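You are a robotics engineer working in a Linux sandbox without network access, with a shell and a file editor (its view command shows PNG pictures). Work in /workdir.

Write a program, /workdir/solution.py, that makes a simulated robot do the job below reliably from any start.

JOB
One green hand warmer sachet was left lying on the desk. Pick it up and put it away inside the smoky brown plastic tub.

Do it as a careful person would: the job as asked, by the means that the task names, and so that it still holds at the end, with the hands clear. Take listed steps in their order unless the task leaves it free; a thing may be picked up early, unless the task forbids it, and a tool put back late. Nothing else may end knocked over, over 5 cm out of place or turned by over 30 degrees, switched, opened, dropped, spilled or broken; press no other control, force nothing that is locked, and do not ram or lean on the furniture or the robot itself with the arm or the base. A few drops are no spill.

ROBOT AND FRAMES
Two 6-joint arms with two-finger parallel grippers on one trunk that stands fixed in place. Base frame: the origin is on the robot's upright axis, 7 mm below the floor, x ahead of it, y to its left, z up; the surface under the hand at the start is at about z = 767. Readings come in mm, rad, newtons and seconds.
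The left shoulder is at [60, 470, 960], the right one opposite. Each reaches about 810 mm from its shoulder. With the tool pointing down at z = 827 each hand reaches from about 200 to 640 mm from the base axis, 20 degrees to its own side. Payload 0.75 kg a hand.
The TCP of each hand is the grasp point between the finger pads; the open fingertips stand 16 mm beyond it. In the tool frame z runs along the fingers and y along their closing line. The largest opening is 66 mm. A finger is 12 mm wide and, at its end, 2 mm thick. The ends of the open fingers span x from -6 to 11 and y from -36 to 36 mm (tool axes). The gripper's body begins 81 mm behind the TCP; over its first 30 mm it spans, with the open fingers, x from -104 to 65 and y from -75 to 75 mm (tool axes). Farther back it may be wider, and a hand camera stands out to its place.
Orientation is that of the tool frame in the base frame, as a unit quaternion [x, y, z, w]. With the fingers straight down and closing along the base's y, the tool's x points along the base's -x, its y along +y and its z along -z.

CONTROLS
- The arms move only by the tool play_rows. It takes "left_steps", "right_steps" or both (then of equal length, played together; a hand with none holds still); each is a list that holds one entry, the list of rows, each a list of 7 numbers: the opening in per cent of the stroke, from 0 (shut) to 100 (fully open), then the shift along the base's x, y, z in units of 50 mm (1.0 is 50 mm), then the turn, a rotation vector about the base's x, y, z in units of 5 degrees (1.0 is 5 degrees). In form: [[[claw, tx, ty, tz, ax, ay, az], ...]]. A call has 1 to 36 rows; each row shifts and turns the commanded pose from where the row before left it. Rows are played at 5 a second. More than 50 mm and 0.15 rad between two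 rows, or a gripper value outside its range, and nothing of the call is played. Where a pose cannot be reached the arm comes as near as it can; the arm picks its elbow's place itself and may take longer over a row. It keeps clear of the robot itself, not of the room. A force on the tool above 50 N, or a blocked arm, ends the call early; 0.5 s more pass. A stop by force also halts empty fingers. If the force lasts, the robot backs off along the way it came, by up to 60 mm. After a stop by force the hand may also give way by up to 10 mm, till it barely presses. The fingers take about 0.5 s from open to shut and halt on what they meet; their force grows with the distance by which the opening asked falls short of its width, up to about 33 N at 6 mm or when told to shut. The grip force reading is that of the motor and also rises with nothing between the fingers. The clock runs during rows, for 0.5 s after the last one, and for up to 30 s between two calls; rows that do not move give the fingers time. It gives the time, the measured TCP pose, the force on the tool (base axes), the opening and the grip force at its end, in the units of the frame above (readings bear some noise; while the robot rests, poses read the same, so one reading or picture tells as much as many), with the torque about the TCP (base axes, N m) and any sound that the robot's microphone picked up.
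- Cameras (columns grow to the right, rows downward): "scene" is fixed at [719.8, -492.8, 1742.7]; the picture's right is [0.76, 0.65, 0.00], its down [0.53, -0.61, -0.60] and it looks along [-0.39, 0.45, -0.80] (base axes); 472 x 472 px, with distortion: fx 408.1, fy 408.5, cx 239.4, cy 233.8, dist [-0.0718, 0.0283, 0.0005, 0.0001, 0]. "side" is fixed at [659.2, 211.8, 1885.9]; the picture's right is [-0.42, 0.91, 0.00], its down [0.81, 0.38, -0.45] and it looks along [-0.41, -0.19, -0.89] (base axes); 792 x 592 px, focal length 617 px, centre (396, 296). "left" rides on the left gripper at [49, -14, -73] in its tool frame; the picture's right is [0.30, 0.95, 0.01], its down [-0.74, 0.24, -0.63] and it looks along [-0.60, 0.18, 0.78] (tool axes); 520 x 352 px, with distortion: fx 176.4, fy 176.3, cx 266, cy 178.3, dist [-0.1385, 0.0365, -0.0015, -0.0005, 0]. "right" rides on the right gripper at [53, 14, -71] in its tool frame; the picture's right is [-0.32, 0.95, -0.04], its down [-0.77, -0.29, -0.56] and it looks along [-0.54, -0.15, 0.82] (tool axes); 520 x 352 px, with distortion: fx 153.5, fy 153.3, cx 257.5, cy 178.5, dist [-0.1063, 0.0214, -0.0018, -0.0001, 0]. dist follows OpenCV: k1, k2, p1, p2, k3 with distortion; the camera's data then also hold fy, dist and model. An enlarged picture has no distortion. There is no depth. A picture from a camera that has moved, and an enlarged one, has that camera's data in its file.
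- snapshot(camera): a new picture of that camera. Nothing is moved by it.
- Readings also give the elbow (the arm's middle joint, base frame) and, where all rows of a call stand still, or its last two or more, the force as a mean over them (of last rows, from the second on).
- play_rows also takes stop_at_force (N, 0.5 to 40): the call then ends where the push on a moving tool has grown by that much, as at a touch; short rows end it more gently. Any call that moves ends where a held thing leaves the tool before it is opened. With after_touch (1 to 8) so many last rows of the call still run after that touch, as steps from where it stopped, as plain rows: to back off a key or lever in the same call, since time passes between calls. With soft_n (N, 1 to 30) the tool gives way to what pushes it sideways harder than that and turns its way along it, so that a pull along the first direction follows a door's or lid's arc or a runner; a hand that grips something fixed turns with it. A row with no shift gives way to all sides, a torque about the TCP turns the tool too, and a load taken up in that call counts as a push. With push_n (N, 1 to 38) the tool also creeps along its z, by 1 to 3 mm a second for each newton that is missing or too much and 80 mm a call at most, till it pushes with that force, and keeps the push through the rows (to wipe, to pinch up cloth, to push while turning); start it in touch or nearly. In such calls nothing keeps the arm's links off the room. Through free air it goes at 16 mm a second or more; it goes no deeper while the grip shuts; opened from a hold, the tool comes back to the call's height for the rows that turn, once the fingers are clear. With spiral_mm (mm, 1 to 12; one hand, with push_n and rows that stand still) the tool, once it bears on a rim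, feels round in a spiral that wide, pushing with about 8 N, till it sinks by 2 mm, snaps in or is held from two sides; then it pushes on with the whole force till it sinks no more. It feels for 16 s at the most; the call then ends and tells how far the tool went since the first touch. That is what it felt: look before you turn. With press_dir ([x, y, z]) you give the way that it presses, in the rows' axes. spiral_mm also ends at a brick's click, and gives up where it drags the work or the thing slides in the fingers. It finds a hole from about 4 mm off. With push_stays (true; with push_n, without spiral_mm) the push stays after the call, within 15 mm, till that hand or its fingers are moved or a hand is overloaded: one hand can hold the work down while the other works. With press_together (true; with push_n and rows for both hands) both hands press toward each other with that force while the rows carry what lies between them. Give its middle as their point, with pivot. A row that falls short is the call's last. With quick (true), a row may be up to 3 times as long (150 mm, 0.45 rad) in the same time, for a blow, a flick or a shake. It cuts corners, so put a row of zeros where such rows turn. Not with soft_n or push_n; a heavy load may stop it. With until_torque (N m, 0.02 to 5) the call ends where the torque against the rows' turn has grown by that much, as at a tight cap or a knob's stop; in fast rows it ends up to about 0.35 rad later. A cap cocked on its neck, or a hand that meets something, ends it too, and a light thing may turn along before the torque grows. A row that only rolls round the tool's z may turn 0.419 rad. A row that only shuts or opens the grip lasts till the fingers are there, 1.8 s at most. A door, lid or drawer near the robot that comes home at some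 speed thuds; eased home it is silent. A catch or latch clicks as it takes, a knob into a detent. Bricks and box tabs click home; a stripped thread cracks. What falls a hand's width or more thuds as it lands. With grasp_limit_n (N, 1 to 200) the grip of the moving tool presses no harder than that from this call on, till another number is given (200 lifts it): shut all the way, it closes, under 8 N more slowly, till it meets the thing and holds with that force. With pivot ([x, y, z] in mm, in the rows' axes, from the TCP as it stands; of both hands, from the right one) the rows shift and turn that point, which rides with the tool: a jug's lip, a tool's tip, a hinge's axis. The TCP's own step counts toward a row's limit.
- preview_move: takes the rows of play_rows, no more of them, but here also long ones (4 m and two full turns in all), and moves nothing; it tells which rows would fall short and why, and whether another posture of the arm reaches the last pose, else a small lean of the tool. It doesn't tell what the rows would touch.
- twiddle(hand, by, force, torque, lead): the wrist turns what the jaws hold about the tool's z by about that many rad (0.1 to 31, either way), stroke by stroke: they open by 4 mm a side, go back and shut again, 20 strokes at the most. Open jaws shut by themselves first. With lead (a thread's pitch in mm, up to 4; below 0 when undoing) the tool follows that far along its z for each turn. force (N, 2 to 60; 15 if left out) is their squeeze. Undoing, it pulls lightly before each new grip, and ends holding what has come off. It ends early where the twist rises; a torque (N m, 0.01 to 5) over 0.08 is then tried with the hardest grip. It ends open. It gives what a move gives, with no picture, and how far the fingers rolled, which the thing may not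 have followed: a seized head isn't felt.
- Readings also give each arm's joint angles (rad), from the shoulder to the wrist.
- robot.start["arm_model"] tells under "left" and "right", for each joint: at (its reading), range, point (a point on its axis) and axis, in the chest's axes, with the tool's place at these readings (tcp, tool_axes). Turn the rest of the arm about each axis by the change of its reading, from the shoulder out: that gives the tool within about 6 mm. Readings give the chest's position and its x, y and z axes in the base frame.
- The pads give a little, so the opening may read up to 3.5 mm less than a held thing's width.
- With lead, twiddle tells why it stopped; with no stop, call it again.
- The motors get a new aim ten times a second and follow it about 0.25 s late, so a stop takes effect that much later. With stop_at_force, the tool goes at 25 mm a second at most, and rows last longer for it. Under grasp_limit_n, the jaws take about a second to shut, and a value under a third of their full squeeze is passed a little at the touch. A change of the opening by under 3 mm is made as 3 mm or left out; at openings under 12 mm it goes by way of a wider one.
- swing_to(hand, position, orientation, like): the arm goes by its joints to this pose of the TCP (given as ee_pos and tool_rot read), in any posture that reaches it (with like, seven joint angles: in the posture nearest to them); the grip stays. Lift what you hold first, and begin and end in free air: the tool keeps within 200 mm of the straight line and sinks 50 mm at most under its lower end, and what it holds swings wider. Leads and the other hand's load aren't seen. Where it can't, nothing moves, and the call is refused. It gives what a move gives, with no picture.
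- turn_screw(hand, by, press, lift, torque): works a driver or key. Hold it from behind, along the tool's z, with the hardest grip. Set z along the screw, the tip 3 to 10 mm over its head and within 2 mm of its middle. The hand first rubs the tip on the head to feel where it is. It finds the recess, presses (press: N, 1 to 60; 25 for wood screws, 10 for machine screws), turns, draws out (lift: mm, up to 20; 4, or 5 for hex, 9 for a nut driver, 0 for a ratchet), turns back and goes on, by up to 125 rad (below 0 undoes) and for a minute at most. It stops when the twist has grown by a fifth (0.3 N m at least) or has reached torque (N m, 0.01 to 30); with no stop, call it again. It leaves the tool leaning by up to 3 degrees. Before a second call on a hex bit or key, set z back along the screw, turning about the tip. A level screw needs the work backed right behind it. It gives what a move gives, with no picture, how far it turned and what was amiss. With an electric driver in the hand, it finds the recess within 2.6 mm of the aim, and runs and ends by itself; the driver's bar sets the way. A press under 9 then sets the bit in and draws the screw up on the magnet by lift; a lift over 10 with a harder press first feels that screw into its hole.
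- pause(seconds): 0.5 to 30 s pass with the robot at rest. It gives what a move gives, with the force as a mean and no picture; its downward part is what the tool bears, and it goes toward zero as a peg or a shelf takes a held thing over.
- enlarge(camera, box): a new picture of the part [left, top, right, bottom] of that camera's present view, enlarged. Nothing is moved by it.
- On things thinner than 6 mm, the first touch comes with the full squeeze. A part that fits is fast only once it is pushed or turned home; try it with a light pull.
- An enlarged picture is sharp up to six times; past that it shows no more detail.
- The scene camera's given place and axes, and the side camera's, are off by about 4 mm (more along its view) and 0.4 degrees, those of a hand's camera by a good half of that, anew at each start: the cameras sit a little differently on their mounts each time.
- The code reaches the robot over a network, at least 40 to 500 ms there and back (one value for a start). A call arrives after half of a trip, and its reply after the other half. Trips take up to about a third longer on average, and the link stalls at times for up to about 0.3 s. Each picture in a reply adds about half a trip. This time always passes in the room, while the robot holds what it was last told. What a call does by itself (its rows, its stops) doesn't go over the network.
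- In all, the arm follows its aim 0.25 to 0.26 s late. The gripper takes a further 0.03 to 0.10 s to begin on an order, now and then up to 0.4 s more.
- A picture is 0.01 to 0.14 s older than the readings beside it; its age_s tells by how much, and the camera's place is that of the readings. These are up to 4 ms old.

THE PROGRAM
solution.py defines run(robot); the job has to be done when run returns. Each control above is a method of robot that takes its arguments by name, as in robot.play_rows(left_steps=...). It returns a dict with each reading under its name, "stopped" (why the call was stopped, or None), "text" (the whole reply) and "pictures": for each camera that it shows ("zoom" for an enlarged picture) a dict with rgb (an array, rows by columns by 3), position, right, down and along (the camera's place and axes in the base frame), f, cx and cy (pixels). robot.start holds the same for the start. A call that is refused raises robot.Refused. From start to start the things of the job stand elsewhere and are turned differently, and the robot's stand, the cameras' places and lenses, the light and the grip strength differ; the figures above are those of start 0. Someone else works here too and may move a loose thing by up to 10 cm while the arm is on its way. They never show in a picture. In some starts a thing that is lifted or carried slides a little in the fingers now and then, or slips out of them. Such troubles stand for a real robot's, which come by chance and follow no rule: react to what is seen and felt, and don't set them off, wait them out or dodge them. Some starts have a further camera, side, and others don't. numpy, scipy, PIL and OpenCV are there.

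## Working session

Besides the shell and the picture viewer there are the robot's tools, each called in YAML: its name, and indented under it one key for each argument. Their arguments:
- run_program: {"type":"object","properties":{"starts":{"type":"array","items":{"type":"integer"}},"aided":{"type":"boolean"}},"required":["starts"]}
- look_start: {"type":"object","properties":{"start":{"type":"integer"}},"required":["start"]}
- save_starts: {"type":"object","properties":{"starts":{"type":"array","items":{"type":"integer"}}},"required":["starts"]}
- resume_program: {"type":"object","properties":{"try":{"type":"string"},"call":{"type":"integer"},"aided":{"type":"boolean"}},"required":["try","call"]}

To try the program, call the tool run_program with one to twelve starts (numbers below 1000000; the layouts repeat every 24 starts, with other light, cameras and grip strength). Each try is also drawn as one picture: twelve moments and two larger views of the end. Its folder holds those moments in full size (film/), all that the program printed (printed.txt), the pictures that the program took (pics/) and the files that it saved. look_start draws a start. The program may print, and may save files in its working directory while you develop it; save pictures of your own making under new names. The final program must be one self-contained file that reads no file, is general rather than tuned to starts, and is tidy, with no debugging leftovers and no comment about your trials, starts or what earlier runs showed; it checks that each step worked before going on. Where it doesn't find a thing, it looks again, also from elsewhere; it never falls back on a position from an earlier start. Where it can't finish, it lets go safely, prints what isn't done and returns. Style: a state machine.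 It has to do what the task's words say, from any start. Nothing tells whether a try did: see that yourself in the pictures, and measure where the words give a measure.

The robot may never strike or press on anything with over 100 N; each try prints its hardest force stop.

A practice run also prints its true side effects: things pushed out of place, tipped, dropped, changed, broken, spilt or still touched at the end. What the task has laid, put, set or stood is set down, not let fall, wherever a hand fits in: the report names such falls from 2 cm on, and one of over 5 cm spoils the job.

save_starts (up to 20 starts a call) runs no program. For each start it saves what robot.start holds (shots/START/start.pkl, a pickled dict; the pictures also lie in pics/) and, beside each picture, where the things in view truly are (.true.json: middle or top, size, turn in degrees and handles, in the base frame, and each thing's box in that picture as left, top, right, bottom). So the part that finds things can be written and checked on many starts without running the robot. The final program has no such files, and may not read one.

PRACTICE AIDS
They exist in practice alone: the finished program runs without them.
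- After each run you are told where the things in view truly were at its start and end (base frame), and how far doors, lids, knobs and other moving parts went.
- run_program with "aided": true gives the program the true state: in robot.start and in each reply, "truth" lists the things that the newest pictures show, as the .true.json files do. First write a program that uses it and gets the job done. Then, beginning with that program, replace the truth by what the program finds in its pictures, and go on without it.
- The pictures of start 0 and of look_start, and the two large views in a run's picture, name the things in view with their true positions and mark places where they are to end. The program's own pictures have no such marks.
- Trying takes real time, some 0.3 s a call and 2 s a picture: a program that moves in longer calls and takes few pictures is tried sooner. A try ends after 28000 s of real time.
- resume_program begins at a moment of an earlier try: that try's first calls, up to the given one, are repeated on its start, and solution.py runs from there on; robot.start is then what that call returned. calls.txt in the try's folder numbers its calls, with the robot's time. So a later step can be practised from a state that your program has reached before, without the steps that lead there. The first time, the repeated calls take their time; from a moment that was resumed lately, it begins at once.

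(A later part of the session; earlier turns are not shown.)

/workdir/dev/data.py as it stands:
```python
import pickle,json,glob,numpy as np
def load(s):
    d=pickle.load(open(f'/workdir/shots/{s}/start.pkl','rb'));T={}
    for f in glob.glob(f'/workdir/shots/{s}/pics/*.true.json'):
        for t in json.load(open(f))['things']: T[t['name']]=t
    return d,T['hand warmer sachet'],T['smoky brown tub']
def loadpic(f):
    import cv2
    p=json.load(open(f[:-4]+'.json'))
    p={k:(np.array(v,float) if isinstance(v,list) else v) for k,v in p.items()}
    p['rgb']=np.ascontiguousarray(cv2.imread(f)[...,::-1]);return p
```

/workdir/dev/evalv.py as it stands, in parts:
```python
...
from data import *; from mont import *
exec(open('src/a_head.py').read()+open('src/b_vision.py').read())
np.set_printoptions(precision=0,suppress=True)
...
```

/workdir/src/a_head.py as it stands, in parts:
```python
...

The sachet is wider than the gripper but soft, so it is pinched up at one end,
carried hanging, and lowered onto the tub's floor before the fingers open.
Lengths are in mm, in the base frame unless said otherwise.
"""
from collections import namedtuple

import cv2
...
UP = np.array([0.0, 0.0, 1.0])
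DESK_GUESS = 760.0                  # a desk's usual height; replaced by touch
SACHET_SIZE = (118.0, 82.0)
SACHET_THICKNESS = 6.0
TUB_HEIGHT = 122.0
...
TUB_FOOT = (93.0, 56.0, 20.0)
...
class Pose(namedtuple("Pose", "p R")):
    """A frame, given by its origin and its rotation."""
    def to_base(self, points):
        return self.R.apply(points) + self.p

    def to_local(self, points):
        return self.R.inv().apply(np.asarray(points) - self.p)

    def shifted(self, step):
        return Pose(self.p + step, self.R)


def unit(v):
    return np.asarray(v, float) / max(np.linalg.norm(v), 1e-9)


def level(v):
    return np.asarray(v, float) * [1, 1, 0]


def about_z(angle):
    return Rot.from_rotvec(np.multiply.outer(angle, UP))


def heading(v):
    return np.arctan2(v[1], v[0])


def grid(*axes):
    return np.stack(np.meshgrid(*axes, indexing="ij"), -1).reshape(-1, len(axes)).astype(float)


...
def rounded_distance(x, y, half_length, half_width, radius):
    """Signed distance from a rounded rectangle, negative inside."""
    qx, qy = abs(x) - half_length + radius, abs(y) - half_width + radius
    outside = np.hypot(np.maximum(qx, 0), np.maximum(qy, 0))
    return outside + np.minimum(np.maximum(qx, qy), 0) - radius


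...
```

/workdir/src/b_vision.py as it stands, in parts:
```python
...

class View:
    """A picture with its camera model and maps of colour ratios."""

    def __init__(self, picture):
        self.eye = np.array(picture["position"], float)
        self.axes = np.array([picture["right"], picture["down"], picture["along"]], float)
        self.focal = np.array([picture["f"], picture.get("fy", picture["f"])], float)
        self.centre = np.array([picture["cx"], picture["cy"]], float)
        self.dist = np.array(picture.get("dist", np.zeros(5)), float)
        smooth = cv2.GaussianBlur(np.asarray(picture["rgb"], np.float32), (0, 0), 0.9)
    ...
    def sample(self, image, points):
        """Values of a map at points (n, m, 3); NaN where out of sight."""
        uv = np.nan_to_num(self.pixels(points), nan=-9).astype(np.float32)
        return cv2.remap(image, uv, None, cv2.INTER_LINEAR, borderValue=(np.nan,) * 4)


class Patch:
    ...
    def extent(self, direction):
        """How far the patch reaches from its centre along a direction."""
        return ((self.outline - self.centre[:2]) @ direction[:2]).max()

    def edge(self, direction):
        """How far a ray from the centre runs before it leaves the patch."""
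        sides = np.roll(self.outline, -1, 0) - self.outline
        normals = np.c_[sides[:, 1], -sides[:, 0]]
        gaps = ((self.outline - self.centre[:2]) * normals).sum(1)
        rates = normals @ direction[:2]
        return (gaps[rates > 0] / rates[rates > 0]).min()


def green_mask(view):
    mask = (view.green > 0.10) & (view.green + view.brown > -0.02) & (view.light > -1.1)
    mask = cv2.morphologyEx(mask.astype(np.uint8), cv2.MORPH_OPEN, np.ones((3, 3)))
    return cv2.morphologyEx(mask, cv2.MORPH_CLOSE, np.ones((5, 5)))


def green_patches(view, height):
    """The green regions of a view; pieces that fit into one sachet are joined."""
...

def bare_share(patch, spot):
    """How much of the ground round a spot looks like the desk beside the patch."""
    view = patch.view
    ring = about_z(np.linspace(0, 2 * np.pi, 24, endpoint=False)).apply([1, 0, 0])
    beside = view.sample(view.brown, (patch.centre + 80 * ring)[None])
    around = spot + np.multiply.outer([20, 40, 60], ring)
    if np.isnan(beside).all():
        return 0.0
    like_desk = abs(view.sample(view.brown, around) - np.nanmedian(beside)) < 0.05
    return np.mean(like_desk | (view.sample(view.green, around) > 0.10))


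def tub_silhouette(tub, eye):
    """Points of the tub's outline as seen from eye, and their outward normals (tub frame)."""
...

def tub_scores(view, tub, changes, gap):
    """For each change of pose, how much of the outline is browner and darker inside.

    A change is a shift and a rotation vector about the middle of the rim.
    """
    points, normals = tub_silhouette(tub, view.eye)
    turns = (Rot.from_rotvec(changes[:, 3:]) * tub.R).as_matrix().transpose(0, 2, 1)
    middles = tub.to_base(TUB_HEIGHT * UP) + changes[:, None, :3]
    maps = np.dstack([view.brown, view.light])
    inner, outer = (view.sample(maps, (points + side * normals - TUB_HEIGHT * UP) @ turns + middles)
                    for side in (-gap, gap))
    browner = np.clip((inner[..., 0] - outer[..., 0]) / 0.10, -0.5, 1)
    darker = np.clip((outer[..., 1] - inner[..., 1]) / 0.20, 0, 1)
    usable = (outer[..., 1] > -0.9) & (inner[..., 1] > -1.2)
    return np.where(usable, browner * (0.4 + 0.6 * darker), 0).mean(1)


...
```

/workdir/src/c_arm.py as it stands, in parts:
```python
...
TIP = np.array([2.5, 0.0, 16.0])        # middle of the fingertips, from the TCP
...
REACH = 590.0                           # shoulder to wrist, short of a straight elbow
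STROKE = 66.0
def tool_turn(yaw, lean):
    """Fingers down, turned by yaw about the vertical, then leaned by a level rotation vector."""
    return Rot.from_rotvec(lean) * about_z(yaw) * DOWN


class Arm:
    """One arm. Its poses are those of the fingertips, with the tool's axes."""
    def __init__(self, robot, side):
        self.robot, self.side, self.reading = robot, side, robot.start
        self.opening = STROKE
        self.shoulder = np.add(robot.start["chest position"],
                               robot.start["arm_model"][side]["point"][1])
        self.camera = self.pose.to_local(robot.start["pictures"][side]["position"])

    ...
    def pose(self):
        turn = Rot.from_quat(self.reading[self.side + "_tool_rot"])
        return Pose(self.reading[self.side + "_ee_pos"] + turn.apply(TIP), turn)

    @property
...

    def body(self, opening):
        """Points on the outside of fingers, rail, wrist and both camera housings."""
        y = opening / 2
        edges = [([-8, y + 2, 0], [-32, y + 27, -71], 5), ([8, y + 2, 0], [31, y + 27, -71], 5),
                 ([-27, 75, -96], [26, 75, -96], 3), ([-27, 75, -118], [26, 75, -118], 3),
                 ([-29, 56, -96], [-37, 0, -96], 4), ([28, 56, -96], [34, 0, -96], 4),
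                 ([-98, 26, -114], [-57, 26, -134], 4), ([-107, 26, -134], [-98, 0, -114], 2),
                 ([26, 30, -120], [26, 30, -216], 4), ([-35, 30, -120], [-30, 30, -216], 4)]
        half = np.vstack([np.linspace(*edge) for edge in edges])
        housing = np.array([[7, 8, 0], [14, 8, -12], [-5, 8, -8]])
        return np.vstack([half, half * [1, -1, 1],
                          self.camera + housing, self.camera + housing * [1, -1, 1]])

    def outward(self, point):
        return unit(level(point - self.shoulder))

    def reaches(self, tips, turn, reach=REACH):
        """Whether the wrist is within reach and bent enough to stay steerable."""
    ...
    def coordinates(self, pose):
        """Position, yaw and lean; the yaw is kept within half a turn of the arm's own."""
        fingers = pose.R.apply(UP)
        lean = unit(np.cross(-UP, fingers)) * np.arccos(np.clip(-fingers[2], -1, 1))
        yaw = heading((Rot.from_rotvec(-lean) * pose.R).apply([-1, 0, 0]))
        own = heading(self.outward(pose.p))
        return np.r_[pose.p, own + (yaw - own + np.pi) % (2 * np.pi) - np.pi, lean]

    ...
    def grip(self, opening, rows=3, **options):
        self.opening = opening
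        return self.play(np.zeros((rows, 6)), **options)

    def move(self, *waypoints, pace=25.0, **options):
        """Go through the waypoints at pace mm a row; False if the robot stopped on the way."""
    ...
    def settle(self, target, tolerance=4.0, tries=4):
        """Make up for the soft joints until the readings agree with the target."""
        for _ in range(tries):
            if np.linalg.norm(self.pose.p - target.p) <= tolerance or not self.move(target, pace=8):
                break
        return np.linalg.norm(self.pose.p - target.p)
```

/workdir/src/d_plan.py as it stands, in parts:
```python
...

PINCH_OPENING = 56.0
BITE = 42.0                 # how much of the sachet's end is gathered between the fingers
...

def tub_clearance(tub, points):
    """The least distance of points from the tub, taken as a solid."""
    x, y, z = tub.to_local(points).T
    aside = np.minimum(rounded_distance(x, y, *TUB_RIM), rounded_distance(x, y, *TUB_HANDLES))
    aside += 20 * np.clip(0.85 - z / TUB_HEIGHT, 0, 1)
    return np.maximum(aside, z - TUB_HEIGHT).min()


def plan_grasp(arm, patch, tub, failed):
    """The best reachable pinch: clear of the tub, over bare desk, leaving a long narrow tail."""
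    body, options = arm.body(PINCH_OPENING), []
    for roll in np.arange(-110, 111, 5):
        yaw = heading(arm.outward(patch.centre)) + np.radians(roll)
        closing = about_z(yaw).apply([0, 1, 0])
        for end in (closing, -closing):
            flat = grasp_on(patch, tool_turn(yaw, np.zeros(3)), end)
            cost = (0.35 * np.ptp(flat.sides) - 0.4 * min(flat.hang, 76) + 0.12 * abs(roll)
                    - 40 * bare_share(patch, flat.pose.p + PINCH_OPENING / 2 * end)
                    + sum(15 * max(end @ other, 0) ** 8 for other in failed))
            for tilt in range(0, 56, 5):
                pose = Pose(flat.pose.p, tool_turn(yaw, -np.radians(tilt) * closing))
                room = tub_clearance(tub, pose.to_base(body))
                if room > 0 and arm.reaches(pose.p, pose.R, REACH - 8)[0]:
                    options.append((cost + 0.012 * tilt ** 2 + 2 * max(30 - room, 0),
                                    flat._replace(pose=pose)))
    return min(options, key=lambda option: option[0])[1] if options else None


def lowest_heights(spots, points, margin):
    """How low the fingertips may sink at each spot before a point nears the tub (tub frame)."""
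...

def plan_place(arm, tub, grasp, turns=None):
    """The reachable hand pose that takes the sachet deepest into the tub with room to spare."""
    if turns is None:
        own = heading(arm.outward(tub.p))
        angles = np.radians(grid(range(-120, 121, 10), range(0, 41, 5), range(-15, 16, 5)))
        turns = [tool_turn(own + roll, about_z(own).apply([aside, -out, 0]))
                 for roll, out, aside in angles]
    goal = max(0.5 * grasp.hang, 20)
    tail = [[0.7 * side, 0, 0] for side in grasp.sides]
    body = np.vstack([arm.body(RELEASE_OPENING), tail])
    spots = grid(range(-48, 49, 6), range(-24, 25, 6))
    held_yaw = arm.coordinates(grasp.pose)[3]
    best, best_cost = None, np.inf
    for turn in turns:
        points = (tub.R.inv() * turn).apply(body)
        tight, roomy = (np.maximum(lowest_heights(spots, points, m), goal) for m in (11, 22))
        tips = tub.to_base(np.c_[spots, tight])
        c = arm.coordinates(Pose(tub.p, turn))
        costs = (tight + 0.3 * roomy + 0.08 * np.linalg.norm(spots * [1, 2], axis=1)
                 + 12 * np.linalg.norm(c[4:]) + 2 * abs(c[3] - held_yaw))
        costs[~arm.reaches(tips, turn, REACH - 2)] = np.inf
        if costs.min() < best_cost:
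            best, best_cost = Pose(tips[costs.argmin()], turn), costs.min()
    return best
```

View /workdir/dev/m.png

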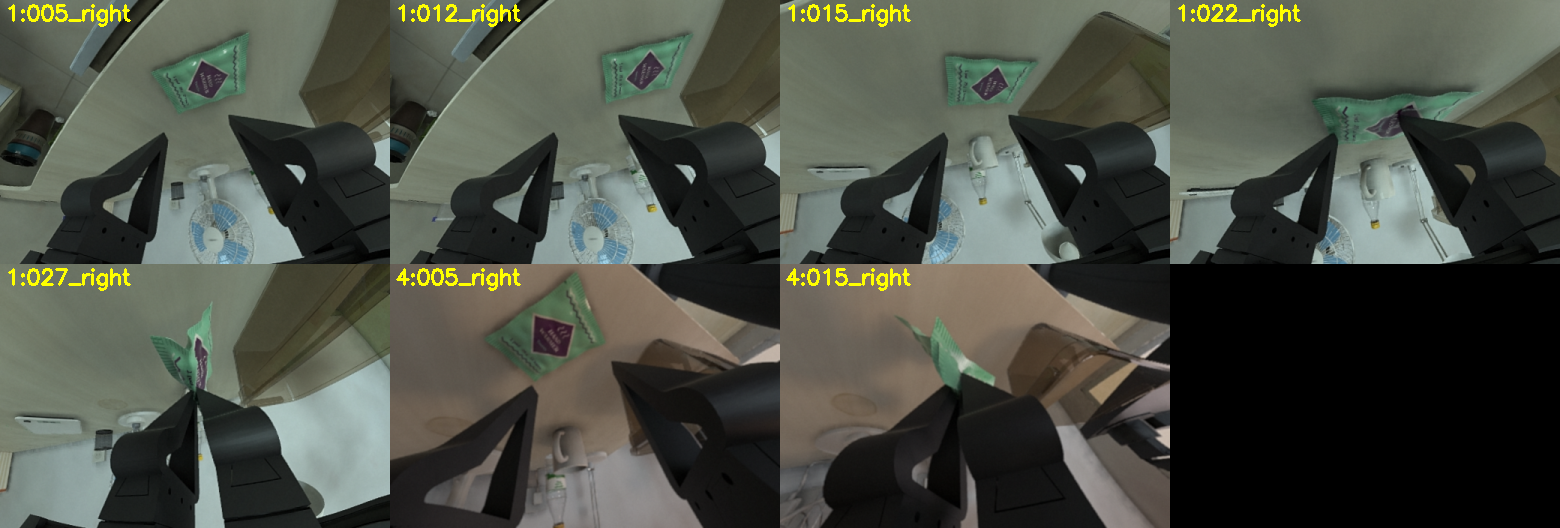

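```bash
cd /workdir && cp -r src dev/src_old && python - <<'E'
import re
def sub(f,a,b):
    s=open(f).read(); assert a in s,(f,a); open(f,'w').write(s.replace(a,b))
sub('src/a_head.py','from collections import namedtuple\n','from collections import Counter, namedtuple\nfrom enum import Enum\n')
sub('src/a_head.py','''so it is pinched up at one end,
carried hanging,''','''so a fold of it is pinched up. It is
carried hanging,''')
sub('src/a_head.py','''        return Pose(self.p + step, self.R)
''','''        return Pose(self.p + step, self.R)

    def at_height(self, z):
        return Pose(np.r_[self.p[:2], z], self.R)

    def turned(self, turn, pivot):
        return Pose(pivot + turn.apply(self.p - pivot), turn * self.R)
''')
s=open('src/b_vision.py').read()
a=s.index('    def edge(self, direction):');b=s.index('def green_mask')
s=s[:a]+'''    def depths(self, points):
        """How far inside each side of the outline the points lie."""
        sides = np.roll(self.outline, -1, 0) - self.outline
        normals = np.c_[sides[:, 1], -sides[:, 0]] / np.linalg.norm(sides, axis=1, keepdims=True)
        return (self.outline * normals).sum(1) - np.asarray(points)[..., :2] @ normals.T

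    def edge(self, direction):
        """How far a ray from the centre runs before it leaves the patch."""
        gaps = self.depths(self.centre)
        rates = gaps - self.depths(self.centre + direction)
        return (gaps[rates > 0] / rates[rates > 0]).min()

    def strays_from(self, other):
        """How far this patch sticks out of another; hidden parts do not count."""
        return -other.depths(self.outline).min()


'''+s[b:]
a=s.index('def bare_share')
s=s[:a]+'''def likeliest_sachet(views, height, expected):
    """The patch most like the sachet. Near the expected place a crumpled one will do."""
    def rating(patch):
        near = expected is not None and np.linalg.norm(level(patch.centre - expected)) < 170
        return min(patch.share, 1 / patch.share) + 0.35 * near

    patches = [patch for view in views for patch in green_patches(view, height)
               if patch.span < 200 and 150 < patch.centre[0] < 900 and abs(patch.centre[1]) < 1100]
    return max((patch for patch in patches if rating(patch) > 0.5), key=rating, default=None)


'''+s[a:]
a=s.index('def tub_scores')
s=s[:a]+'''def tub_scores(view, tub, changes, pivot, gap):
    """For each change of pose, how much of the outline is browner and darker inside.

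    A change is a shift and a rotation vector about the pivot.
    """
    points, normals = tub_silhouette(tub, view.eye)
    turns = Rot.from_rotvec(changes[:, 3:]).as_matrix().transpose(0, 2, 1)
    origins = pivot + changes[:, None, :3]
    maps = np.dstack([view.brown, view.light])
    inner, outer = (view.sample(maps, (tub.to_base(points + side * normals) - pivot) @ turns + origins)
                    for side in (-gap, gap))
    browner = np.clip((inner[..., 0] - outer[..., 0]) / 0.10, -0.5, 1)
    darker = np.clip((outer[..., 1] - inner[..., 1]) / 0.20, 0, 1)
    usable = (outer[..., 1] > -0.9) & (inner[..., 1] > -1.2)
    return np.where(usable, browner * (0.4 + 0.6 * darker), 0).mean(1)


def fit_tub(view, tub, pivot, spread, caution=0.0):
    """Refine the tub's pose by a narrowing random search."""
    rng = np.random.default_rng(0)
    mean, cov = np.zeros(6), 1.5 * np.eye(6)
    for gap in np.geomspace(10, 3, 12):
        trials = rng.multivariate_normal(mean, cov, 1200)
        scores = tub_scores(view, tub, trials * spread, pivot, gap)
        best = np.argsort(caution * (trials ** 2).sum(1) - scores)[:60]
        mean, cov = trials[best].mean(0), 1.5 * np.cov(trials[best].T) + 1e-3 * np.eye(6)
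    shift, turn = np.split(mean * spread, 2)
    return Sighting(tub.turned(Rot.from_rotvec(turn), pivot).shifted(shift), scores[best].mean())


def search_tub(view, desk):
    """The upright tub that best explains a view."""
    xs, ys = np.arange(150, 950, 6), np.arange(-900, 900, 6)
    cells = grid(xs, ys, [desk + 0.7 * TUB_HEIGHT]).reshape(len(xs), len(ys), 3)
    not_pink = view.green + view.brown > 0
    brown = np.nan_to_num(view.sample(np.clip(view.brown, 0, 0.4) * not_pink, cells))
    blobs = cv2.GaussianBlur(brown, (0, 0), 7) - 0.7 * cv2.GaussianBlur(brown, (0, 0), 25)
    found = []
    for _ in range(3):
        spot = cells.reshape(-1, 3)[blobs.argmax()]
        blobs[np.linalg.norm(cells - spot, axis=2) < 130] = -1
        for yaw in np.radians(np.arange(0, 180, 6)):
            tub = Pose(level(spot) + desk * UP, about_z(yaw))
            scores = tub_scores(view, tub, SLIDES, tub.p, 7)
            found.append(Sighting(tub.shifted(SLIDES[scores.argmax(), :3]), scores.max()))
    found.sort(key=lambda sighting: -sighting.score)
    return max((fit_tub(view, tub, tub.p, [6, 6, 0, 0, 0, 0.06]) for tub, _ in found[:3]),
               key=lambda sighting: sighting.score)


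def tub_has_moved(views_and_tubs):
    """Whether the views fit the tub better somewhere else than where each saw it before."""
    scores = np.mean([tub_scores(view, tub, SLIDES, tub.p, 6) for view, tub in views_and_tubs], 0)
    stayed = np.linalg.norm(SLIDES, axis=1) < 12
    return scores[~stayed].max() > scores[stayed].max() + 0.03
'''
s=s.replace('''
class View:''','''
SLIDES = grid(range(-98, 99, 7), range(-98, 99, 7), [0], [0], [0], [0])
Sighting = namedtuple("Sighting", "pose score")


class View:''',1)
open('src/b_vision.py','w').write(s)

sub('src/c_arm.py','''        self.opening = STROKE
''','''        self.opening = STROKE
        self.skew = Rot.identity()      # the hand's true axes in the axes that are read
''')
sub('src/c_arm.py','''turn.apply(TIP), turn)
''','''turn.apply(TIP), turn * self.skew)
''')
sub('src/c_arm.py','''    def body(self, opening):''','''    def look(self):
        view, hand = View(self.robot.snapshot(camera=self.side)["pictures"][self.side]), self.pose
        error = hand.R * self.skew * hand.R.inv()
        view.eye, view.axes = hand.p + error.apply(view.eye - hand.p), error.apply(view.axes)
        return view

    def true_up(self, thing):
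        """Correct the hand's axes by an upright thing that its camera sees leaning."""
        hand, error = self.pose, Rot.from_rotvec(np.cross(thing.R.apply(UP), UP))
        self.skew = self.skew * hand.R.inv() * error * hand.R
        return thing.turned(error, hand.p)

    def body(self, opening):''')

s=open('src/d_plan.py').read()
a=s.index('PINCH_OPENING');b=s.index('def tub_clearance')
s=s[:a]+'''PINCH_OPENING = 60.0
HEM = 12.0                  # how far inside the sachet's end the outer finger comes down
RELEASE_OPENING = 44.0
SET_DOWN_HEIGHT = 22.0      # of the fingertips, when the pinched sachet lies on the ground

# end: direction from the sachet's middle to the pinched end; hang: length that will hang
# under the fingers; sides: how far it will stick out along the tool's x
Grasp = namedtuple("Grasp", "pose end hang sides")


def grasp_on(patch, turn, end):
    """The pinch with both fingers on the sachet, near one of its ends."""
    offset = max(patch.edge(end) - HEM - PINCH_OPENING / 2, 0.0)
    across = unit(level(turn.apply([1, 0, 0])))
    return Grasp(Pose(patch.centre + offset * end, turn), end,
                 offset - PINCH_OPENING / 2 + patch.extent(-end),
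                 (-patch.extent(-across), patch.extent(across)))


'''+s[b:]
s=s.replace('0.4 * min(flat.hang, 76)','0.4 * min(flat.hang, 48)')
a=s.index('def plan_place')
s=s[:a]+'''def plan_place(arm, tub, grasp, turns=None):
    """The reachable hand pose that takes the sachet deepest into the tub with room to spare."""
    if turns is None:
        own = heading(arm.outward(tub.p))
        roll, out, aside = np.radians(
            grid(range(-120, 121, 10), range(0, 56, 5), range(-15, 16, 5))).T
        turns = tool_turn(own + roll, about_z(own).apply(np.c_[aside, -out, 0 * out]))
    effort = (12 * np.arccos(np.clip(-turns.apply(UP)[:, 2], -1, 1))
              + 2 * (turns * arm.pose.R.inv()).magnitude())
    body = np.vstack([arm.body(RELEASE_OPENING), [[0.7 * side, 0, 0] for side in grasp.sides]])
    floor = grid(range(-66, 67, 6), range(-30, 31, 6))
    best, best_cost = None, np.inf
    for i in np.argsort(effort):
        if effort[i] + 1.3 * SET_DOWN_HEIGHT > best_cost:
            break
        spots = floor[arm.reaches(tub.to_base(np.insert(floor, 2, 40, 1)), turns[i], REACH + 6)]
        if len(spots) == 0:
            continue
        points = (tub.R.inv() * turns[i]).apply(body)
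        tight, roomy = (np.maximum(lowest_heights(spots, points, margin), SET_DOWN_HEIGHT)
                        for margin in (11, 22))
        tips = tub.to_base(np.c_[spots, tight])
        costs = tight + 0.3 * roomy + 0.08 * np.linalg.norm(spots * [1, 2], axis=1) + effort[i]
        costs[~arm.reaches(tips, turns[i])] = np.inf
        if costs.min() < best_cost:
            best, best_cost = Pose(tips[costs.argmin()], turns[i]), costs.min()
    return best
'''
open('src/d_plan.py','w').write(s)
E
cat > src/e_job.py <<'E'


# ----------------------------------------------------------- state machine

State = Enum("State", "SURVEY LOOK_AROUND MAKE_ROOM APPROACH ALIGN TOUCH PINCH LIFT "
                      "CARRY AIM LOWER RELEASE VERIFY BACK_OFF GIVE_UP DONE")
PATIENCE = {State.SURVEY: 14, State.LOOK_AROUND: 6, State.APPROACH: 16, State.TOUCH: 14,
            State.PINCH: 8, State.CARRY: 10}
PRESS = {"push_n": 7, "press_dir": [0, 0, -1]}
HOLD_FORCE = 6
TUB_SEEN = 0.25             # least score of a sighting
TRAVEL_HEIGHT = 205.0       # of the fingertips over the desk: the hanging sachet clears the rim


class Job:
    """What is known so far, and one method for each state that returns the next state."""

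    def __init__(self, robot):
        self.robot = robot
        self.arms = [Arm(robot, side) for side in ("right", "left")]
        self.arm = self.arms[0]
        self.cameras = [name for name in ("scene", "side") if name in robot.start["pictures"]]
        self.visits = Counter()
        self.desk = DESK_GUESS
        self.sachet = self.expected = self.tub = self.grasp = self.place = None
        self.sightings = {}     # of the tub, by fixed camera
        self.missed_ends = []
        self.trouble = "it could not be taken hold of"

    def run(self):
        state = State.SURVEY
        while state is not State.DONE:
            self.visits[state] += 1
            if self.visits[state] > PATIENCE.get(state, 50):
                state = State.GIVE_UP
            try:
                state = getattr(self, state.name.lower())()
            except self.robot.Refused as refusal:
                self.trouble = f"the robot refused a call ({refusal})"
                state = State.GIVE_UP if state is State.BACK_OFF else State.BACK_OFF

    # What the states share

    def fail(self, trouble, then=State.BACK_OFF):
        self.trouble = trouble
        return then

    def look(self, camera):
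        return View(self.robot.snapshot(camera=camera)["pictures"][camera])

    def find_sachet(self, *views):
        return likeliest_sachet(views, self.desk + SACHET_THICKNESS, self.expected)

    def find_tub(self, views):
        """Search the views, given by camera, for the tub; False if none shows it."""
        found = {camera: search_tub(view, self.desk) for camera, view in views.items()}
        best = max(found.values(), key=lambda sighting: sighting.score)
        self.sightings = {camera: tub for camera, (tub, score) in found.items()
                          if camera in self.cameras and score >= TUB_SEEN
                          and np.linalg.norm(tub.p - best.pose.p) < 40}
        if best.score >= TUB_SEEN:
            self.tub = best.pose
        return best.score >= TUB_SEEN

    def tub_moved(self, *hand_views):
        seen = [(self.look(camera), tub) for camera, tub in self.sightings.items()]
        seen += [(view, self.tub) for view in hand_views]
        return bool(seen) and tub_has_moved(seen)

    def sight_tub(self, view, shift, lean):
        """Fit the tub in the hand's view, within about that shift and lean; give the score."""
        tub, score = fit_tub(view, self.tub, self.arm.pose.p,
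                             [shift, shift, 4, lean, lean, lean], caution=0.003)
        if score >= TUB_SEEN:
            self.tub = self.arm.true_up(tub)
        return score

    def in_tub(self, patch):
        x, y, _ = self.tub.to_local(patch.centre)
        return rounded_distance(x, y, *TUB_FOOT) < 5

    def holding(self):
        return self.arm.opening == 0 and self.arm.width > 0.3

    def rise(self, height=TRAVEL_HEIGHT):
        """Go straight up, until the readings show the fingertips that high over the desk."""
        target = self.arm.pose.at_height(self.desk + height)
        for _ in range(4):
            if self.arm.pose.p[2] < target.p[2] - 12:
                self.arm.move(target, pace=14)
        return self.arm.pose.p[2] > target.p[2] - 25

    # The states

    def survey(self):
        """Find the sachet and the tub, with the hands' cameras where the fixed ones do not."""
        views = {camera: self.look(camera) for camera in self.cameras}
        self.sachet, tub_found = self.find_sachet(*views.values()), self.find_tub(views)
        if not (self.sachet and tub_found):
            views = {arm.side: arm.look() for arm in self.arms}
            self.sachet = self.sachet or self.find_sachet(*views.values())
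            tub_found = tub_found or self.find_tub(views)
        if not (self.sachet and tub_found):
            return self.fail(f"the {'sachet' if tub_found else 'tub'} was not found",
                             State.LOOK_AROUND)
        self.expected = self.sachet.centre
        return State.VERIFY if self.in_tub(self.sachet) else State.MAKE_ROOM

    def look_around(self):
        """Take the hands elsewhere, which uncovers the desk and gives their cameras new views."""
        bearing, distance = ((0, 220), (35, 420), (-10, 420))[(self.visits[State.LOOK_AROUND] - 1) % 3]
        for arm in self.arms:
            arm.stand_by(bearing, distance)
        return State.SURVEY

    def make_room(self):
        """Choose the arm that is nearer to both things and draw the other one back."""
        self.arm, idle = sorted(self.arms, key=lambda arm: max(
            np.linalg.norm(p - arm.shoulder) for p in (self.sachet.centre, self.tub.p)))
        idle.stand_by()
        return State.APPROACH

    def approach(self):
        """Bring the hand's camera over the sachet."""
        arm = self.arm
        self.grasp = plan_grasp(arm, self.sachet, self.tub, self.missed_ends)
        if self.grasp is None:
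            return self.fail("the sachet lies out of reach", State.GIVE_UP)
        near = Pose(self.grasp.pose.to_base([-21, 0, -80]), self.grasp.pose.R)
        arm.opening = PINCH_OPENING
        if not (self.rise(TUB_HEIGHT + 50)
                and arm.move(near.at_height(self.desk + TRAVEL_HEIGHT), near)):
            return self.fail("the way to the sachet is blocked")
        return State.ALIGN

    def align(self):
        """Bring the fingertips to just over the sachet, looking again after each move."""
        arm = self.arm
        for _ in range(3):
            patch, before = self.find_sachet(arm.look()), self.sachet
            if patch is None or self.tub_moved():
                return self.fail("the sachet or the tub did not stay in place")
            self.sachet, self.expected = patch, patch.centre
            if patch.strays_from(before) > 35:
                return State.APPROACH
            self.grasp = grasp_on(patch, self.grasp.pose.R, self.grasp.end)
            target = self.grasp.pose.shifted(20 * UP)
            error = arm.pose.p - target.p
            if abs(error @ self.grasp.end) < 5 and np.linalg.norm(error) < 14:
                break
            if not arm.move(target.shifted(28 * UP), target, pace=10):
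                return self.fail("the way to the sachet is blocked")
        return State.TOUCH

    def touch(self):
        """Sink until the fingertips bear, and see that both stand on the sachet."""
        arm = self.arm
        for attempt in range(6):
            height = arm.pose.p[2]
            arm.grip(PINCH_OPENING, 5, **PRESS)
            if arm.pose.p[2] < self.desk - 30:
                return self.fail("nothing was felt under the sachet")
            if attempt and height - arm.pose.p[2] < 1.2:
                break
        if arm.pose.p[2] > self.desk + 30:
            return self.fail("the hand bears on something beside the sachet")
        self.desk = arm.pose.p[2] - SACHET_THICKNESS
        patch = self.find_sachet(arm.look())
        tips = arm.pose.to_base(np.outer([-0.5, 0.5], [0, PINCH_OPENING, 0]))
        if patch and (patch.depths(tips).min() > 2
                      or np.linalg.norm(patch.centre - arm.pose.p) < 15):
            return State.PINCH
        self.rise(70)
        return State.ALIGN

    def pinch(self):
        """Gather a fold firmly, then hold it lightly: a hard grip squeezes it out."""
        arm = self.arm
        arm.grip(12, 2, grasp_limit_n=200, **PRESS)
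        for _ in range(3):
            width = arm.width
            arm.grip(0, 3, grasp_limit_n=HOLD_FORCE, **PRESS)
            if arm.width < 5 or width - arm.width < 0.5:
                break
        return State.LIFT

    def lift(self):
        """Lift a little, make sure that the sachet has come along, then go on up."""
        if self.rise(60) and self.holding() and self.rise() and self.holding():
            return State.CARRY
        self.missed_ends.append(self.grasp.end)
        return self.fail("the sachet did not stay in the fingers")

    def carry(self):
        """See where the tub stands now and take the sachet over it."""
        arm = self.arm
        self.find_tub({camera: self.look(camera) for camera in self.cameras})
        self.tub = self.tub.at_height(self.desk)
        self.place = plan_place(arm, self.tub, self.grasp)
        if self.place is None:
            return self.fail("the tub stands out of reach", State.GIVE_UP)
        over = self.place.at_height(self.desk + TRAVEL_HEIGHT)
        if not (arm.move(over, pace=18) and self.holding()):
            return self.fail("the sachet did not get over the tub")
        return State.AIM

    def aim(self):
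        """Measure the tub from the hand, and bring the fingertips down to the rim."""
        arm = self.arm
        view = arm.look()
        if self.tub_moved() or self.sight_tub(view, 9, 0.06) < TUB_SEEN:
            return self.fail("the tub was not seen under the hand")
        nudges = Rot.from_rotvec(np.radians(grid(*[range(-10, 11, 5)] * 3)))
        self.place = plan_place(arm, self.tub, self.grasp, nudges * self.place.R)
        if self.place is None:
            return self.fail("the tub stands out of reach")
        rim = self.place.at_height(self.desk + TUB_HEIGHT + 15)
        if not (arm.move(rim.shifted(40 * UP), rim, pace=10) and self.holding()):
            return self.fail("the sachet did not get into the tub")
        view = arm.look()
        if self.tub_moved(view):
            return self.fail("the tub did not stay in place")
        self.sight_tub(view, 4, 0.025)
        nudges = Rot.from_rotvec(np.radians(grid(*[range(-3, 4, 3)] * 3)))
        self.place = plan_place(arm, self.tub, self.grasp, nudges * self.place.R) or self.place
        return State.LOWER

    def lower(self):
        """Sink to the tub's floor in stages, making sure that the tub stays where it is."""
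        arm = self.arm
        for stage in (self.place.shifted(50 * UP), self.place):
            if not (arm.move(stage.shifted(20 * UP), stage, pace=8) and self.holding()):
                return self.fail("the sachet did not get down to the tub's floor")
            arm.settle(stage, 5, 2)
            if self.tub_moved():
                return self.fail("the tub did not stay in place")
        return State.RELEASE

    def release(self):
        """Open by degrees, so that the sachet unfolds where it lies, and draw the hand out."""
        for opening in (14, 28, RELEASE_OPENING):
            self.arm.grip(opening, 2, grasp_limit_n=200)
        self.expected = self.tub.p
        return State.VERIFY if self.rise() else self.fail("the hand did not get out of the tub")

    def verify(self):
        """Look into the tub from above; with the sachet in it, take the hand away."""
        arm = self.arm
        view = arm.look()
        seen = self.sight_tub(view, 9, 0.06) >= TUB_SEEN
        patch = self.find_sachet(view)
        arm.stand_by()
        if not (seen and patch and self.in_tub(patch)):
            return self.fail("the sachet was not seen in the tub", State.SURVEY)
        print("Done: the sachet lies in the tub.")
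        return State.DONE

    def back_off(self):
        """Get clear of everything; go on with the sachet in the hand, or look for it anew."""
        arm = self.arm
        if not self.holding():
            if arm.opening == 0:
                self.expected = arm.pose.p
            arm.grip(RELEASE_OPENING, 2, grasp_limit_n=200)
        if not self.rise():
            return self.fail("the hand is stuck", State.GIVE_UP)
        arm.skew = Rot.identity()
        if self.holding():
            return State.CARRY
        arm.stand_by()
        return State.SURVEY

    def give_up(self):
        """Lay a held sachet back where it was, take the hand away and say what is not done."""
        print(f"Not done: the sachet is not known to be in the tub; {self.trouble}.")
        arm = self.arm
        try:
            if self.holding() and self.rise():
                back = self.grasp.pose.at_height(self.desk + SET_DOWN_HEIGHT)
                while tub_clearance(self.tub, back.to_base(arm.body(RELEASE_OPENING))) < 15:
                    back = back.shifted(5 * unit(level(back.p - self.tub.p)))
                arm.move(back.at_height(self.desk + TRAVEL_HEIGHT), back, pace=14)
            arm.grip(RELEASE_OPENING, 4, grasp_limit_n=200)
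            if self.rise():
                arm.stand_by()
        except self.robot.Refused as refusal:
            print(f"The hand could not be taken away: {refusal}")
        return State.DONE


def run(robot):
    Job(robot).run()
E
cat >> src/c_arm.py <<'E'

    def stand_by(self, bearing=0, distance=220):
        """Hold the hand high, that far from the shoulder and so many degrees toward the middle."""
        yaw = -np.sign(self.shoulder[1]) * np.radians(bearing)
        rest = Pose(self.shoulder + about_z(yaw).apply([distance, 0, 170]), tool_turn(yaw, [0, 0, 0]))
        self.skew = Rot.identity()
        if np.linalg.norm(self.pose.p - rest.p) > 50:
            self.move(self.pose.shifted(40 * UP), rest, pace=30)
E
sed -i 's/^SACHET_THICKNESS = 6.0/SACHET_THICKNESS = 4.0              # as pressed by the fingertips/' src/a_head.py
cat > dev/wrap.py <<'E'


# ======== development wrapper (logging only; not part of the final program)
import pickle,time
LOG=open('log.txt','w')
np.set_printoptions(precision=1,suppress=True,linewidth=200)
def log(*a): print(*a,file=LOG,flush=True)
class Spy:
    def __init__(s,r):
        s.r=r;s.start=dict(r.start);s.Refused=r.Refused;s.T={};s.n=0;s.note(r.start)
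        if NOSIDE: s.start['pictures']={k:v for k,v in r.start['pictures'].items() if k!='side'}
    def note(s,r):
        for t in r.get('truth') or []: s.T[t['name']]=t
    def __getattr__(s,n):
        def f(**k):
            r=getattr(s.r,n)(**k);s.note(r);s.n+=1
            for a in('right','left'):
              if n=='play_rows' and a+'_steps' in k:
                log('   ',s.n,a[0],r['time_s'],np.array(k[a+'_steps'][0])[:,1:4].sum(0)*50,'->',r[a+'_ee_pos'],'F',r[a+'_force'],'w',r[a+'_width'],r[a+'_gripper_force'],(r['stopped'] or '')[:90],*(['S',s.T.get('hand warmer sachet',{}).get('centre'),'T',s.T.get('smoky brown tub',{}).get('centre')] if s.T else []))
            return r
        return f
REC=[];PATH=[]
def _wrap(name):
    f=getattr(Job,name)
    def g(self):
        log(name.upper());PATH.append(name[:3] if name!='look_around' else 'LOOK');t=self.trouble;self.trouble=None
        try: r=f(self)
        finally:
            if self.trouble: log('  FAIL',self.trouble);PATH.append('!')
            else: self.trouble=t
        if name in('carry','aim') and self.place is not None: log('  place',self.tub.to_local(self.place.p),np.degrees(self.arm.coordinates(self.place)[3:]),'desk %.0f tubz %.0f'%(self.desk,self.tub.p[2]))
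        if name=='lower': log('  AT',self.tub.to_local(self.arm.pose.p),'over desk %.0f'%(self.arm.pose.p[2]-self.desk));PATH.append('%.0f'%(self.arm.pose.p[2]-self.desk))
        if name in('approach','align') and self.grasp: log('  grasp',self.grasp.pose.p,np.degrees(self.arm.coordinates(self.grasp.pose)[3:]),self.grasp.end,'hang %.0f'%self.grasp.hang,'err',self.arm.pose.p-self.grasp.pose.p)
        if EXTRA and name in('lower',): self.arm.look()
        return r
    if name!='give_up': setattr(Job,name,g)
for _s in State:
    if _s is not State.DONE: _wrap(_s.name.lower())
_fs,_st,_ft,_mv=Job.find_sachet,Job.sight_tub,search_tub,tub_has_moved
def fs(self,*v):
    p=_fs(self,*v)
    log('  sachet',self.robot.n,*([p.centre,'share %.2f'%p.share,'stray %.0f'%p.strays_from(self.sachet) if self.sachet else '','tips',p.depths(self.arm.pose.to_base([[0,-30,0],[0,30,0]])).min(1)] if p else [None]));return p
def st(self,view,*a,**k):
    t0=self.tub;s0=self.arm.pose.R;REC.append((self.robot.n,tuple(self.arm.pose),tuple(t0),view.eye,view.axes,a))
    sc=_st(self,view,*a,**k)
    log('  SIGHT',self.robot.n,'%.2f'%sc,self.tub.p-t0.p,'yaw',np.degrees((self.tub.R*t0.R.inv()).as_rotvec())[2].round(1),'skew',np.degrees((self.arm.pose.R*s0.inv()).as_rotvec()),'abs',self.tub.p);return sc
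def search_tub(v,d):
    r=_ft(v,d);log('  tub',r.pose.p,'%.0f'%np.degrees(heading(r.pose.R.apply([1,0,0]))),'%.2f'%r.score);return r
def tub_has_moved(x):
    r=_mv(x);st=np.linalg.norm(SLIDES,axis=1)<12;S=[tub_scores(v,t,SLIDES,t.p,6) for v,t in x]
    log('  moved',r,*['%.2f/%.2f%s'%(s[st].max(),s[~st].max(),SLIDES[s.argmax(),:2].astype(int)) for s in S]);return r
Job.find_sachet,Job.sight_tub=fs,st
def run(robot):
    try: Job(Spy(robot)).run()
    finally: pickle.dump(REC,open('rec.pkl','wb'));log('PATH',*PATH);print(*PATH)
E
cat > dev/build.sh <<'E'
#!/bin/bash
# usage: build.sh final | build.sh NOSIDE EXTRA
cd /workdir
if [ "$1" = final ]; then cat src/[a-e]_*.py > solution.py; else (cat src/[a-e]_*.py; echo "NOSIDE=$1;EXTRA=$2"; cat dev/wrap.py $3) > solution.py; fi
python -m py_compile solution.py && wc -l solution.py
E
chmod +x dev/build.sh; dev/build.sh 0 1
cat > dev/planall.py <<'E'
import sys,time; sys.path.insert(0,'dev')
from data import *
exec(''.join(open(f).read() for f in sorted(glob.glob('src/*.py'))))
np.set_printoptions(precision=0,suppress=True)
class R: pass
for s in range(24):
    d,a,t=load(s);r=R();r.start=d;arm=Arm(r,'right');desk=t['foot_top_z'][0]
    tub=Pose(level(t['centre'])+desk*UP,about_z(np.radians(t['yaw'])))
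    p=likeliest_sachet([View(d['pictures']['scene'])],desk+4,None)
    g=plan_grasp(arm,p,tub,[]);t0=time.time();pl=plan_place(arm,tub,g)
    print(s,'g',np.degrees(arm.coordinates(g.pose)[3:]),'%.0f'%g.hang,'| far %.0f'%np.linalg.norm(level(tub.p-arm.shoulder)),tub.to_local(pl.p),np.degrees(arm.coordinates(pl)[3:]),'%.1fs'%(time.time()-t0))
E
python dev/planall.py
```

```text
857 solution.py
0 g [78.  5. -1.  0.] 44 | far 400 [ 0.  6. 22.] [-70.   4.   3.  -0.] 0.9s
1 g [ 29.  12. -22.   0.] 48 | far 707 [-36.   0.  74.] [ 32.  20. -15.   0.] 0.9s
2 g [ -8.  -3. -20.   0.] 48 | far 673 [-30.  12.  36.] [-50.  23. -19.   0.] 1.1s
3 g [129.  19.  16.  -0.] 50 | far 583 [ 0.  0. 22.] [30.  0. -0.  0.] 1.0s
4 g [91. 15.  0. -0.] 48 | far 563 [ 0.  0. 22.] [29.  0. -0.  0.] 1.2s
5 g [ 15.   4. -15.   0.] 48 | far 568 [ 0.  0. 22.] [-49.   3.   4.  -0.] 0.4s
6 g [-21.   0.  -0.   0.] 46 | far 598 [ 0.  0. 22.] [-53.   7.   0.  -0.] 0.7s
7 g [101.  29.   6.  -0.] 46 | far 595 [-30.  -0.  22.] [21. -5. -9.  0.] 1.4s
8 g [-19.  -3.  -9.   0.] 59 | far 633 [12. -0. 22.] [-47.  12.  -9.   0.] 1.3s
9 g [ 70.  28. -10.   0.] 53 | far 707 [36. -0. 71.] [ 31.  22. -12.   0.] 0.9s
10 g [17.  0. -0.  0.] 50 | far 665 [-36.  12.  31.] [-45.  22. -21.   0.] 1.1s
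11 g [-52.   0.  -0.   0.] 46 | far 662 [24. -6. 27.] [-52.  18. -18.   0.] 1.2s
12 g [-40.   0.  -0.   0.] 51 | far 372 [ 0.  0. 22.] [-78.   4.   3.  -0.] 0.7s
13 g [80.  0. -0.  0.] 49 | far 582 [ 0.  0. 22.] [26.  0. -0.  0.] 0.7s
14 g [ 11.   4. -20.   0.] 48 | far 693 [-54. -18.  46.] [119.  41. -29.   0.] 1.0s
15 g [-20.   0.  -0.   0.] 45 | far 591 [ -0. -12.  22.] [32.  4. -3.  0.] 1.4s
16 g [ 32.  16. -26.   0.] 50 | far 660 [ 36. -12.  23.] [-19.  23. -19.   0.] 1.2s
17 g [108.  24.   8.  -0.] 59 | far 626 [ 0.  0. 22.] [-31.   9.  -5.   0.] 1.3s
18 g [-36.   0.  -0.   0.] 50 | far 641 [-18.   6.  22.] [-33.  17. -11.   0.] 1.3s
19 g [92. 15.  1. -0.] 46 | far 644 [-18.   0.  22.] [-36.  16. -12.   0.] 1.3s
20 g [107.  19.   6.  -0.] 56 | far 681 [-48.   6.  49.] [-40.  32. -24.   0.] 1.1s
21 g [ 58.  21. -13.   0.] 49 | far 642 [24. -6. 26.] [-47.  15. -14.   0.] 1.3s
22 g [ 55.  25. -17.   0.] 21 | far 645 [-30.   0.  59.] [ 20.  11. -10.   0.] 1.3s
23 g [ -7.  -4. -35.   0.] 52 | far 656 [24.  0. 29.] [-31.  21. -13.   0.] 1.2s
```

run_program:
  starts: [0,1,21,22]
  aided: true

```text
start 0: the program ran to its end; ended at 92 s after 61 calls; force stops 0; side effects: none; picture: runs/010_start0/film.png
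truly, at the start (base frame, mm): hand warmer sachet middle [446.0, -417.0, 771.0], turned 78.0 degrees; smoky brown tub middle [368.0, -215.0, 828.0], turned -160.0 degrees
truly, at the end (base frame, mm): hand warmer sachet middle [411.0, -228.0, 777.0]; smoky brown tub middle [386.0, -238.0, 828.0], turned -160.0 degrees
truly, parts that move: side unit top drawer slides from 0 (shut) to 360 (open) mm: 0 at the start, 0 to 0 on the way, 0 at the end; desk fan speed dial turns from 0 (shut) to 120 (open) degrees: 0 at the start, 0 to 0 on the way, 0 at the end; side unit middle drawer slides from 0 (shut) to 360 (open) mm: 27.5 at the start, 27.5 to 27.5 on the way, 27.5 at the end; desk lamp switch slides from 0 (shut) to 2 (open) mm: -0 at the start, -0 to -0 on the way, -0 at the end; desk fan vanes turns from 0 (shut) to 180 (open) degrees: 0 at the start, 0 to 0 on the way, 0 at the end
Done: the sachet lies in the tub.
sur mak app ali tou pin lif car aim low ! 19 bac car aim low 21 rel ver

start 1: the program ran to its end; ended at 73 s after 46 calls; force stops 0; side effects: hand warmer sachet was let fall 3 cm into its place; picture: runs/010_start1/film.png
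truly, at the start (base frame, mm): hand warmer sachet middle [606.0, -99.0, 767.0], turned 31.0 degrees; smoky brown tub middle [495.0, 87.0, 824.0], turned 33.0 degrees
truly, at the end (base frame, mm): hand warmer sachet middle [463.0, 65.0, 773.0]; smoky brown tub middle [495.0, 87.0, 824.0], turned 33.0 degrees
truly, parts that move: side unit top drawer slides from 0 (shut) to 360 (open) mm: 64.1 at the start, 64.1 to 64.1 on the way, 64.1 at the end; ink pad lid turns from 0 (shut) to 115 (open) degrees: -0 at the start, -0 to -0 on the way, -0 at the end; desk fan speed dial turns from 0 (shut) to 120 (open) degrees: 0 at the start, 0 to 0 on the way, 0 at the end; side unit middle drawer slides from 0 (shut) to 360 (open) mm: 0 at the start, 0 to 0 on the way, 0 at the end; desk fan vanes turns from 0 (shut) to 180 (open) degrees: 0 at the start, 0 to 0 on the way, 0 at the end
Done: the sachet lies in the tub.
sur mak app ali tou pin lif car aim low 68 rel ver

start 21: the program ran to its end; ended at 115 s after 60 calls; force stops 0; side effects: hand warmer sachet was let fall 3 cm into its place; picture: runs/010_start21/film.png
truly, at the start (base frame, mm): hand warmer sachet middle [609.0, -107.0, 773.0], turned 59.0 degrees; smoky brown tub middle [355.0, 100.0, 830.0], turned 42.0 degrees; mug middle [644.0, 114.0, 817.0], turned -122.0 degrees; lid middle [738.0, 292.0, 979.0], turned -100.0 degrees
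truly, at the end (base frame, mm): hand warmer sachet middle [383.0, 145.0, 780.0]; smoky brown tub middle [342.0, 99.0, 830.0], turned 43.0 degrees; desk lamp middle [605.0, 392.0, 997.0], turned -38.0 degrees
truly, parts that move: side unit top drawer slides from 0 (shut) to 360 (open) mm: 0 at the start, 0 to 0 on the way, 0 at the end; desk fan speed dial turns from 0 (shut) to 120 (open) degrees: 0 at the start, 0 to 0 on the way, 0 at the end; desk fan vanes turns from 0 (shut) to 180 (open) degrees: 0 at the start, 0 to 0 on the way, 0 at the end
Done: the sachet lies in the tub.
sur mak app ali tou pin lif car aim low ! 17 bac car aim low ! 19 bac sur ver

start 22: the program ran to its end; ended at 68 s after 43 calls; force stops 0; side effects: none; picture: runs/010_start22/film.png
truly, at the start (base frame, mm): hand warmer sachet middle [634.0, -131.0, 772.0], turned -23.0 degrees; smoky brown tub middle [478.0, 21.0, 830.0], turned 125.0 degrees
truly, at the end (base frame, mm): hand warmer sachet middle [492.0, -3.0, 783.0]; smoky brown tub middle [478.0, 21.0, 830.0], turned 125.0 degrees
truly, parts that move: side unit top drawer slides from 0 (shut) to 360 (open) mm: 0 at the start, 0 to 0 on the way, 0 at the end; desk fan speed dial turns from 0 (shut) to 120 (open) degrees: 0 at the start, 0 to 0 on the way, 0 at the end; side unit middle drawer slides from 0 (shut) to 360 (open) mm: 0 at the start, 0 to 0 on the way, 0 at the end; desk fan vanes turns from 0 (shut) to 180 (open) degrees: 0 at the start, 0 to 0 on the way, 0 at the end
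Done: the sachet lies in the tub.
sur mak app ali tou pin lif car aim low 56 rel ver
```

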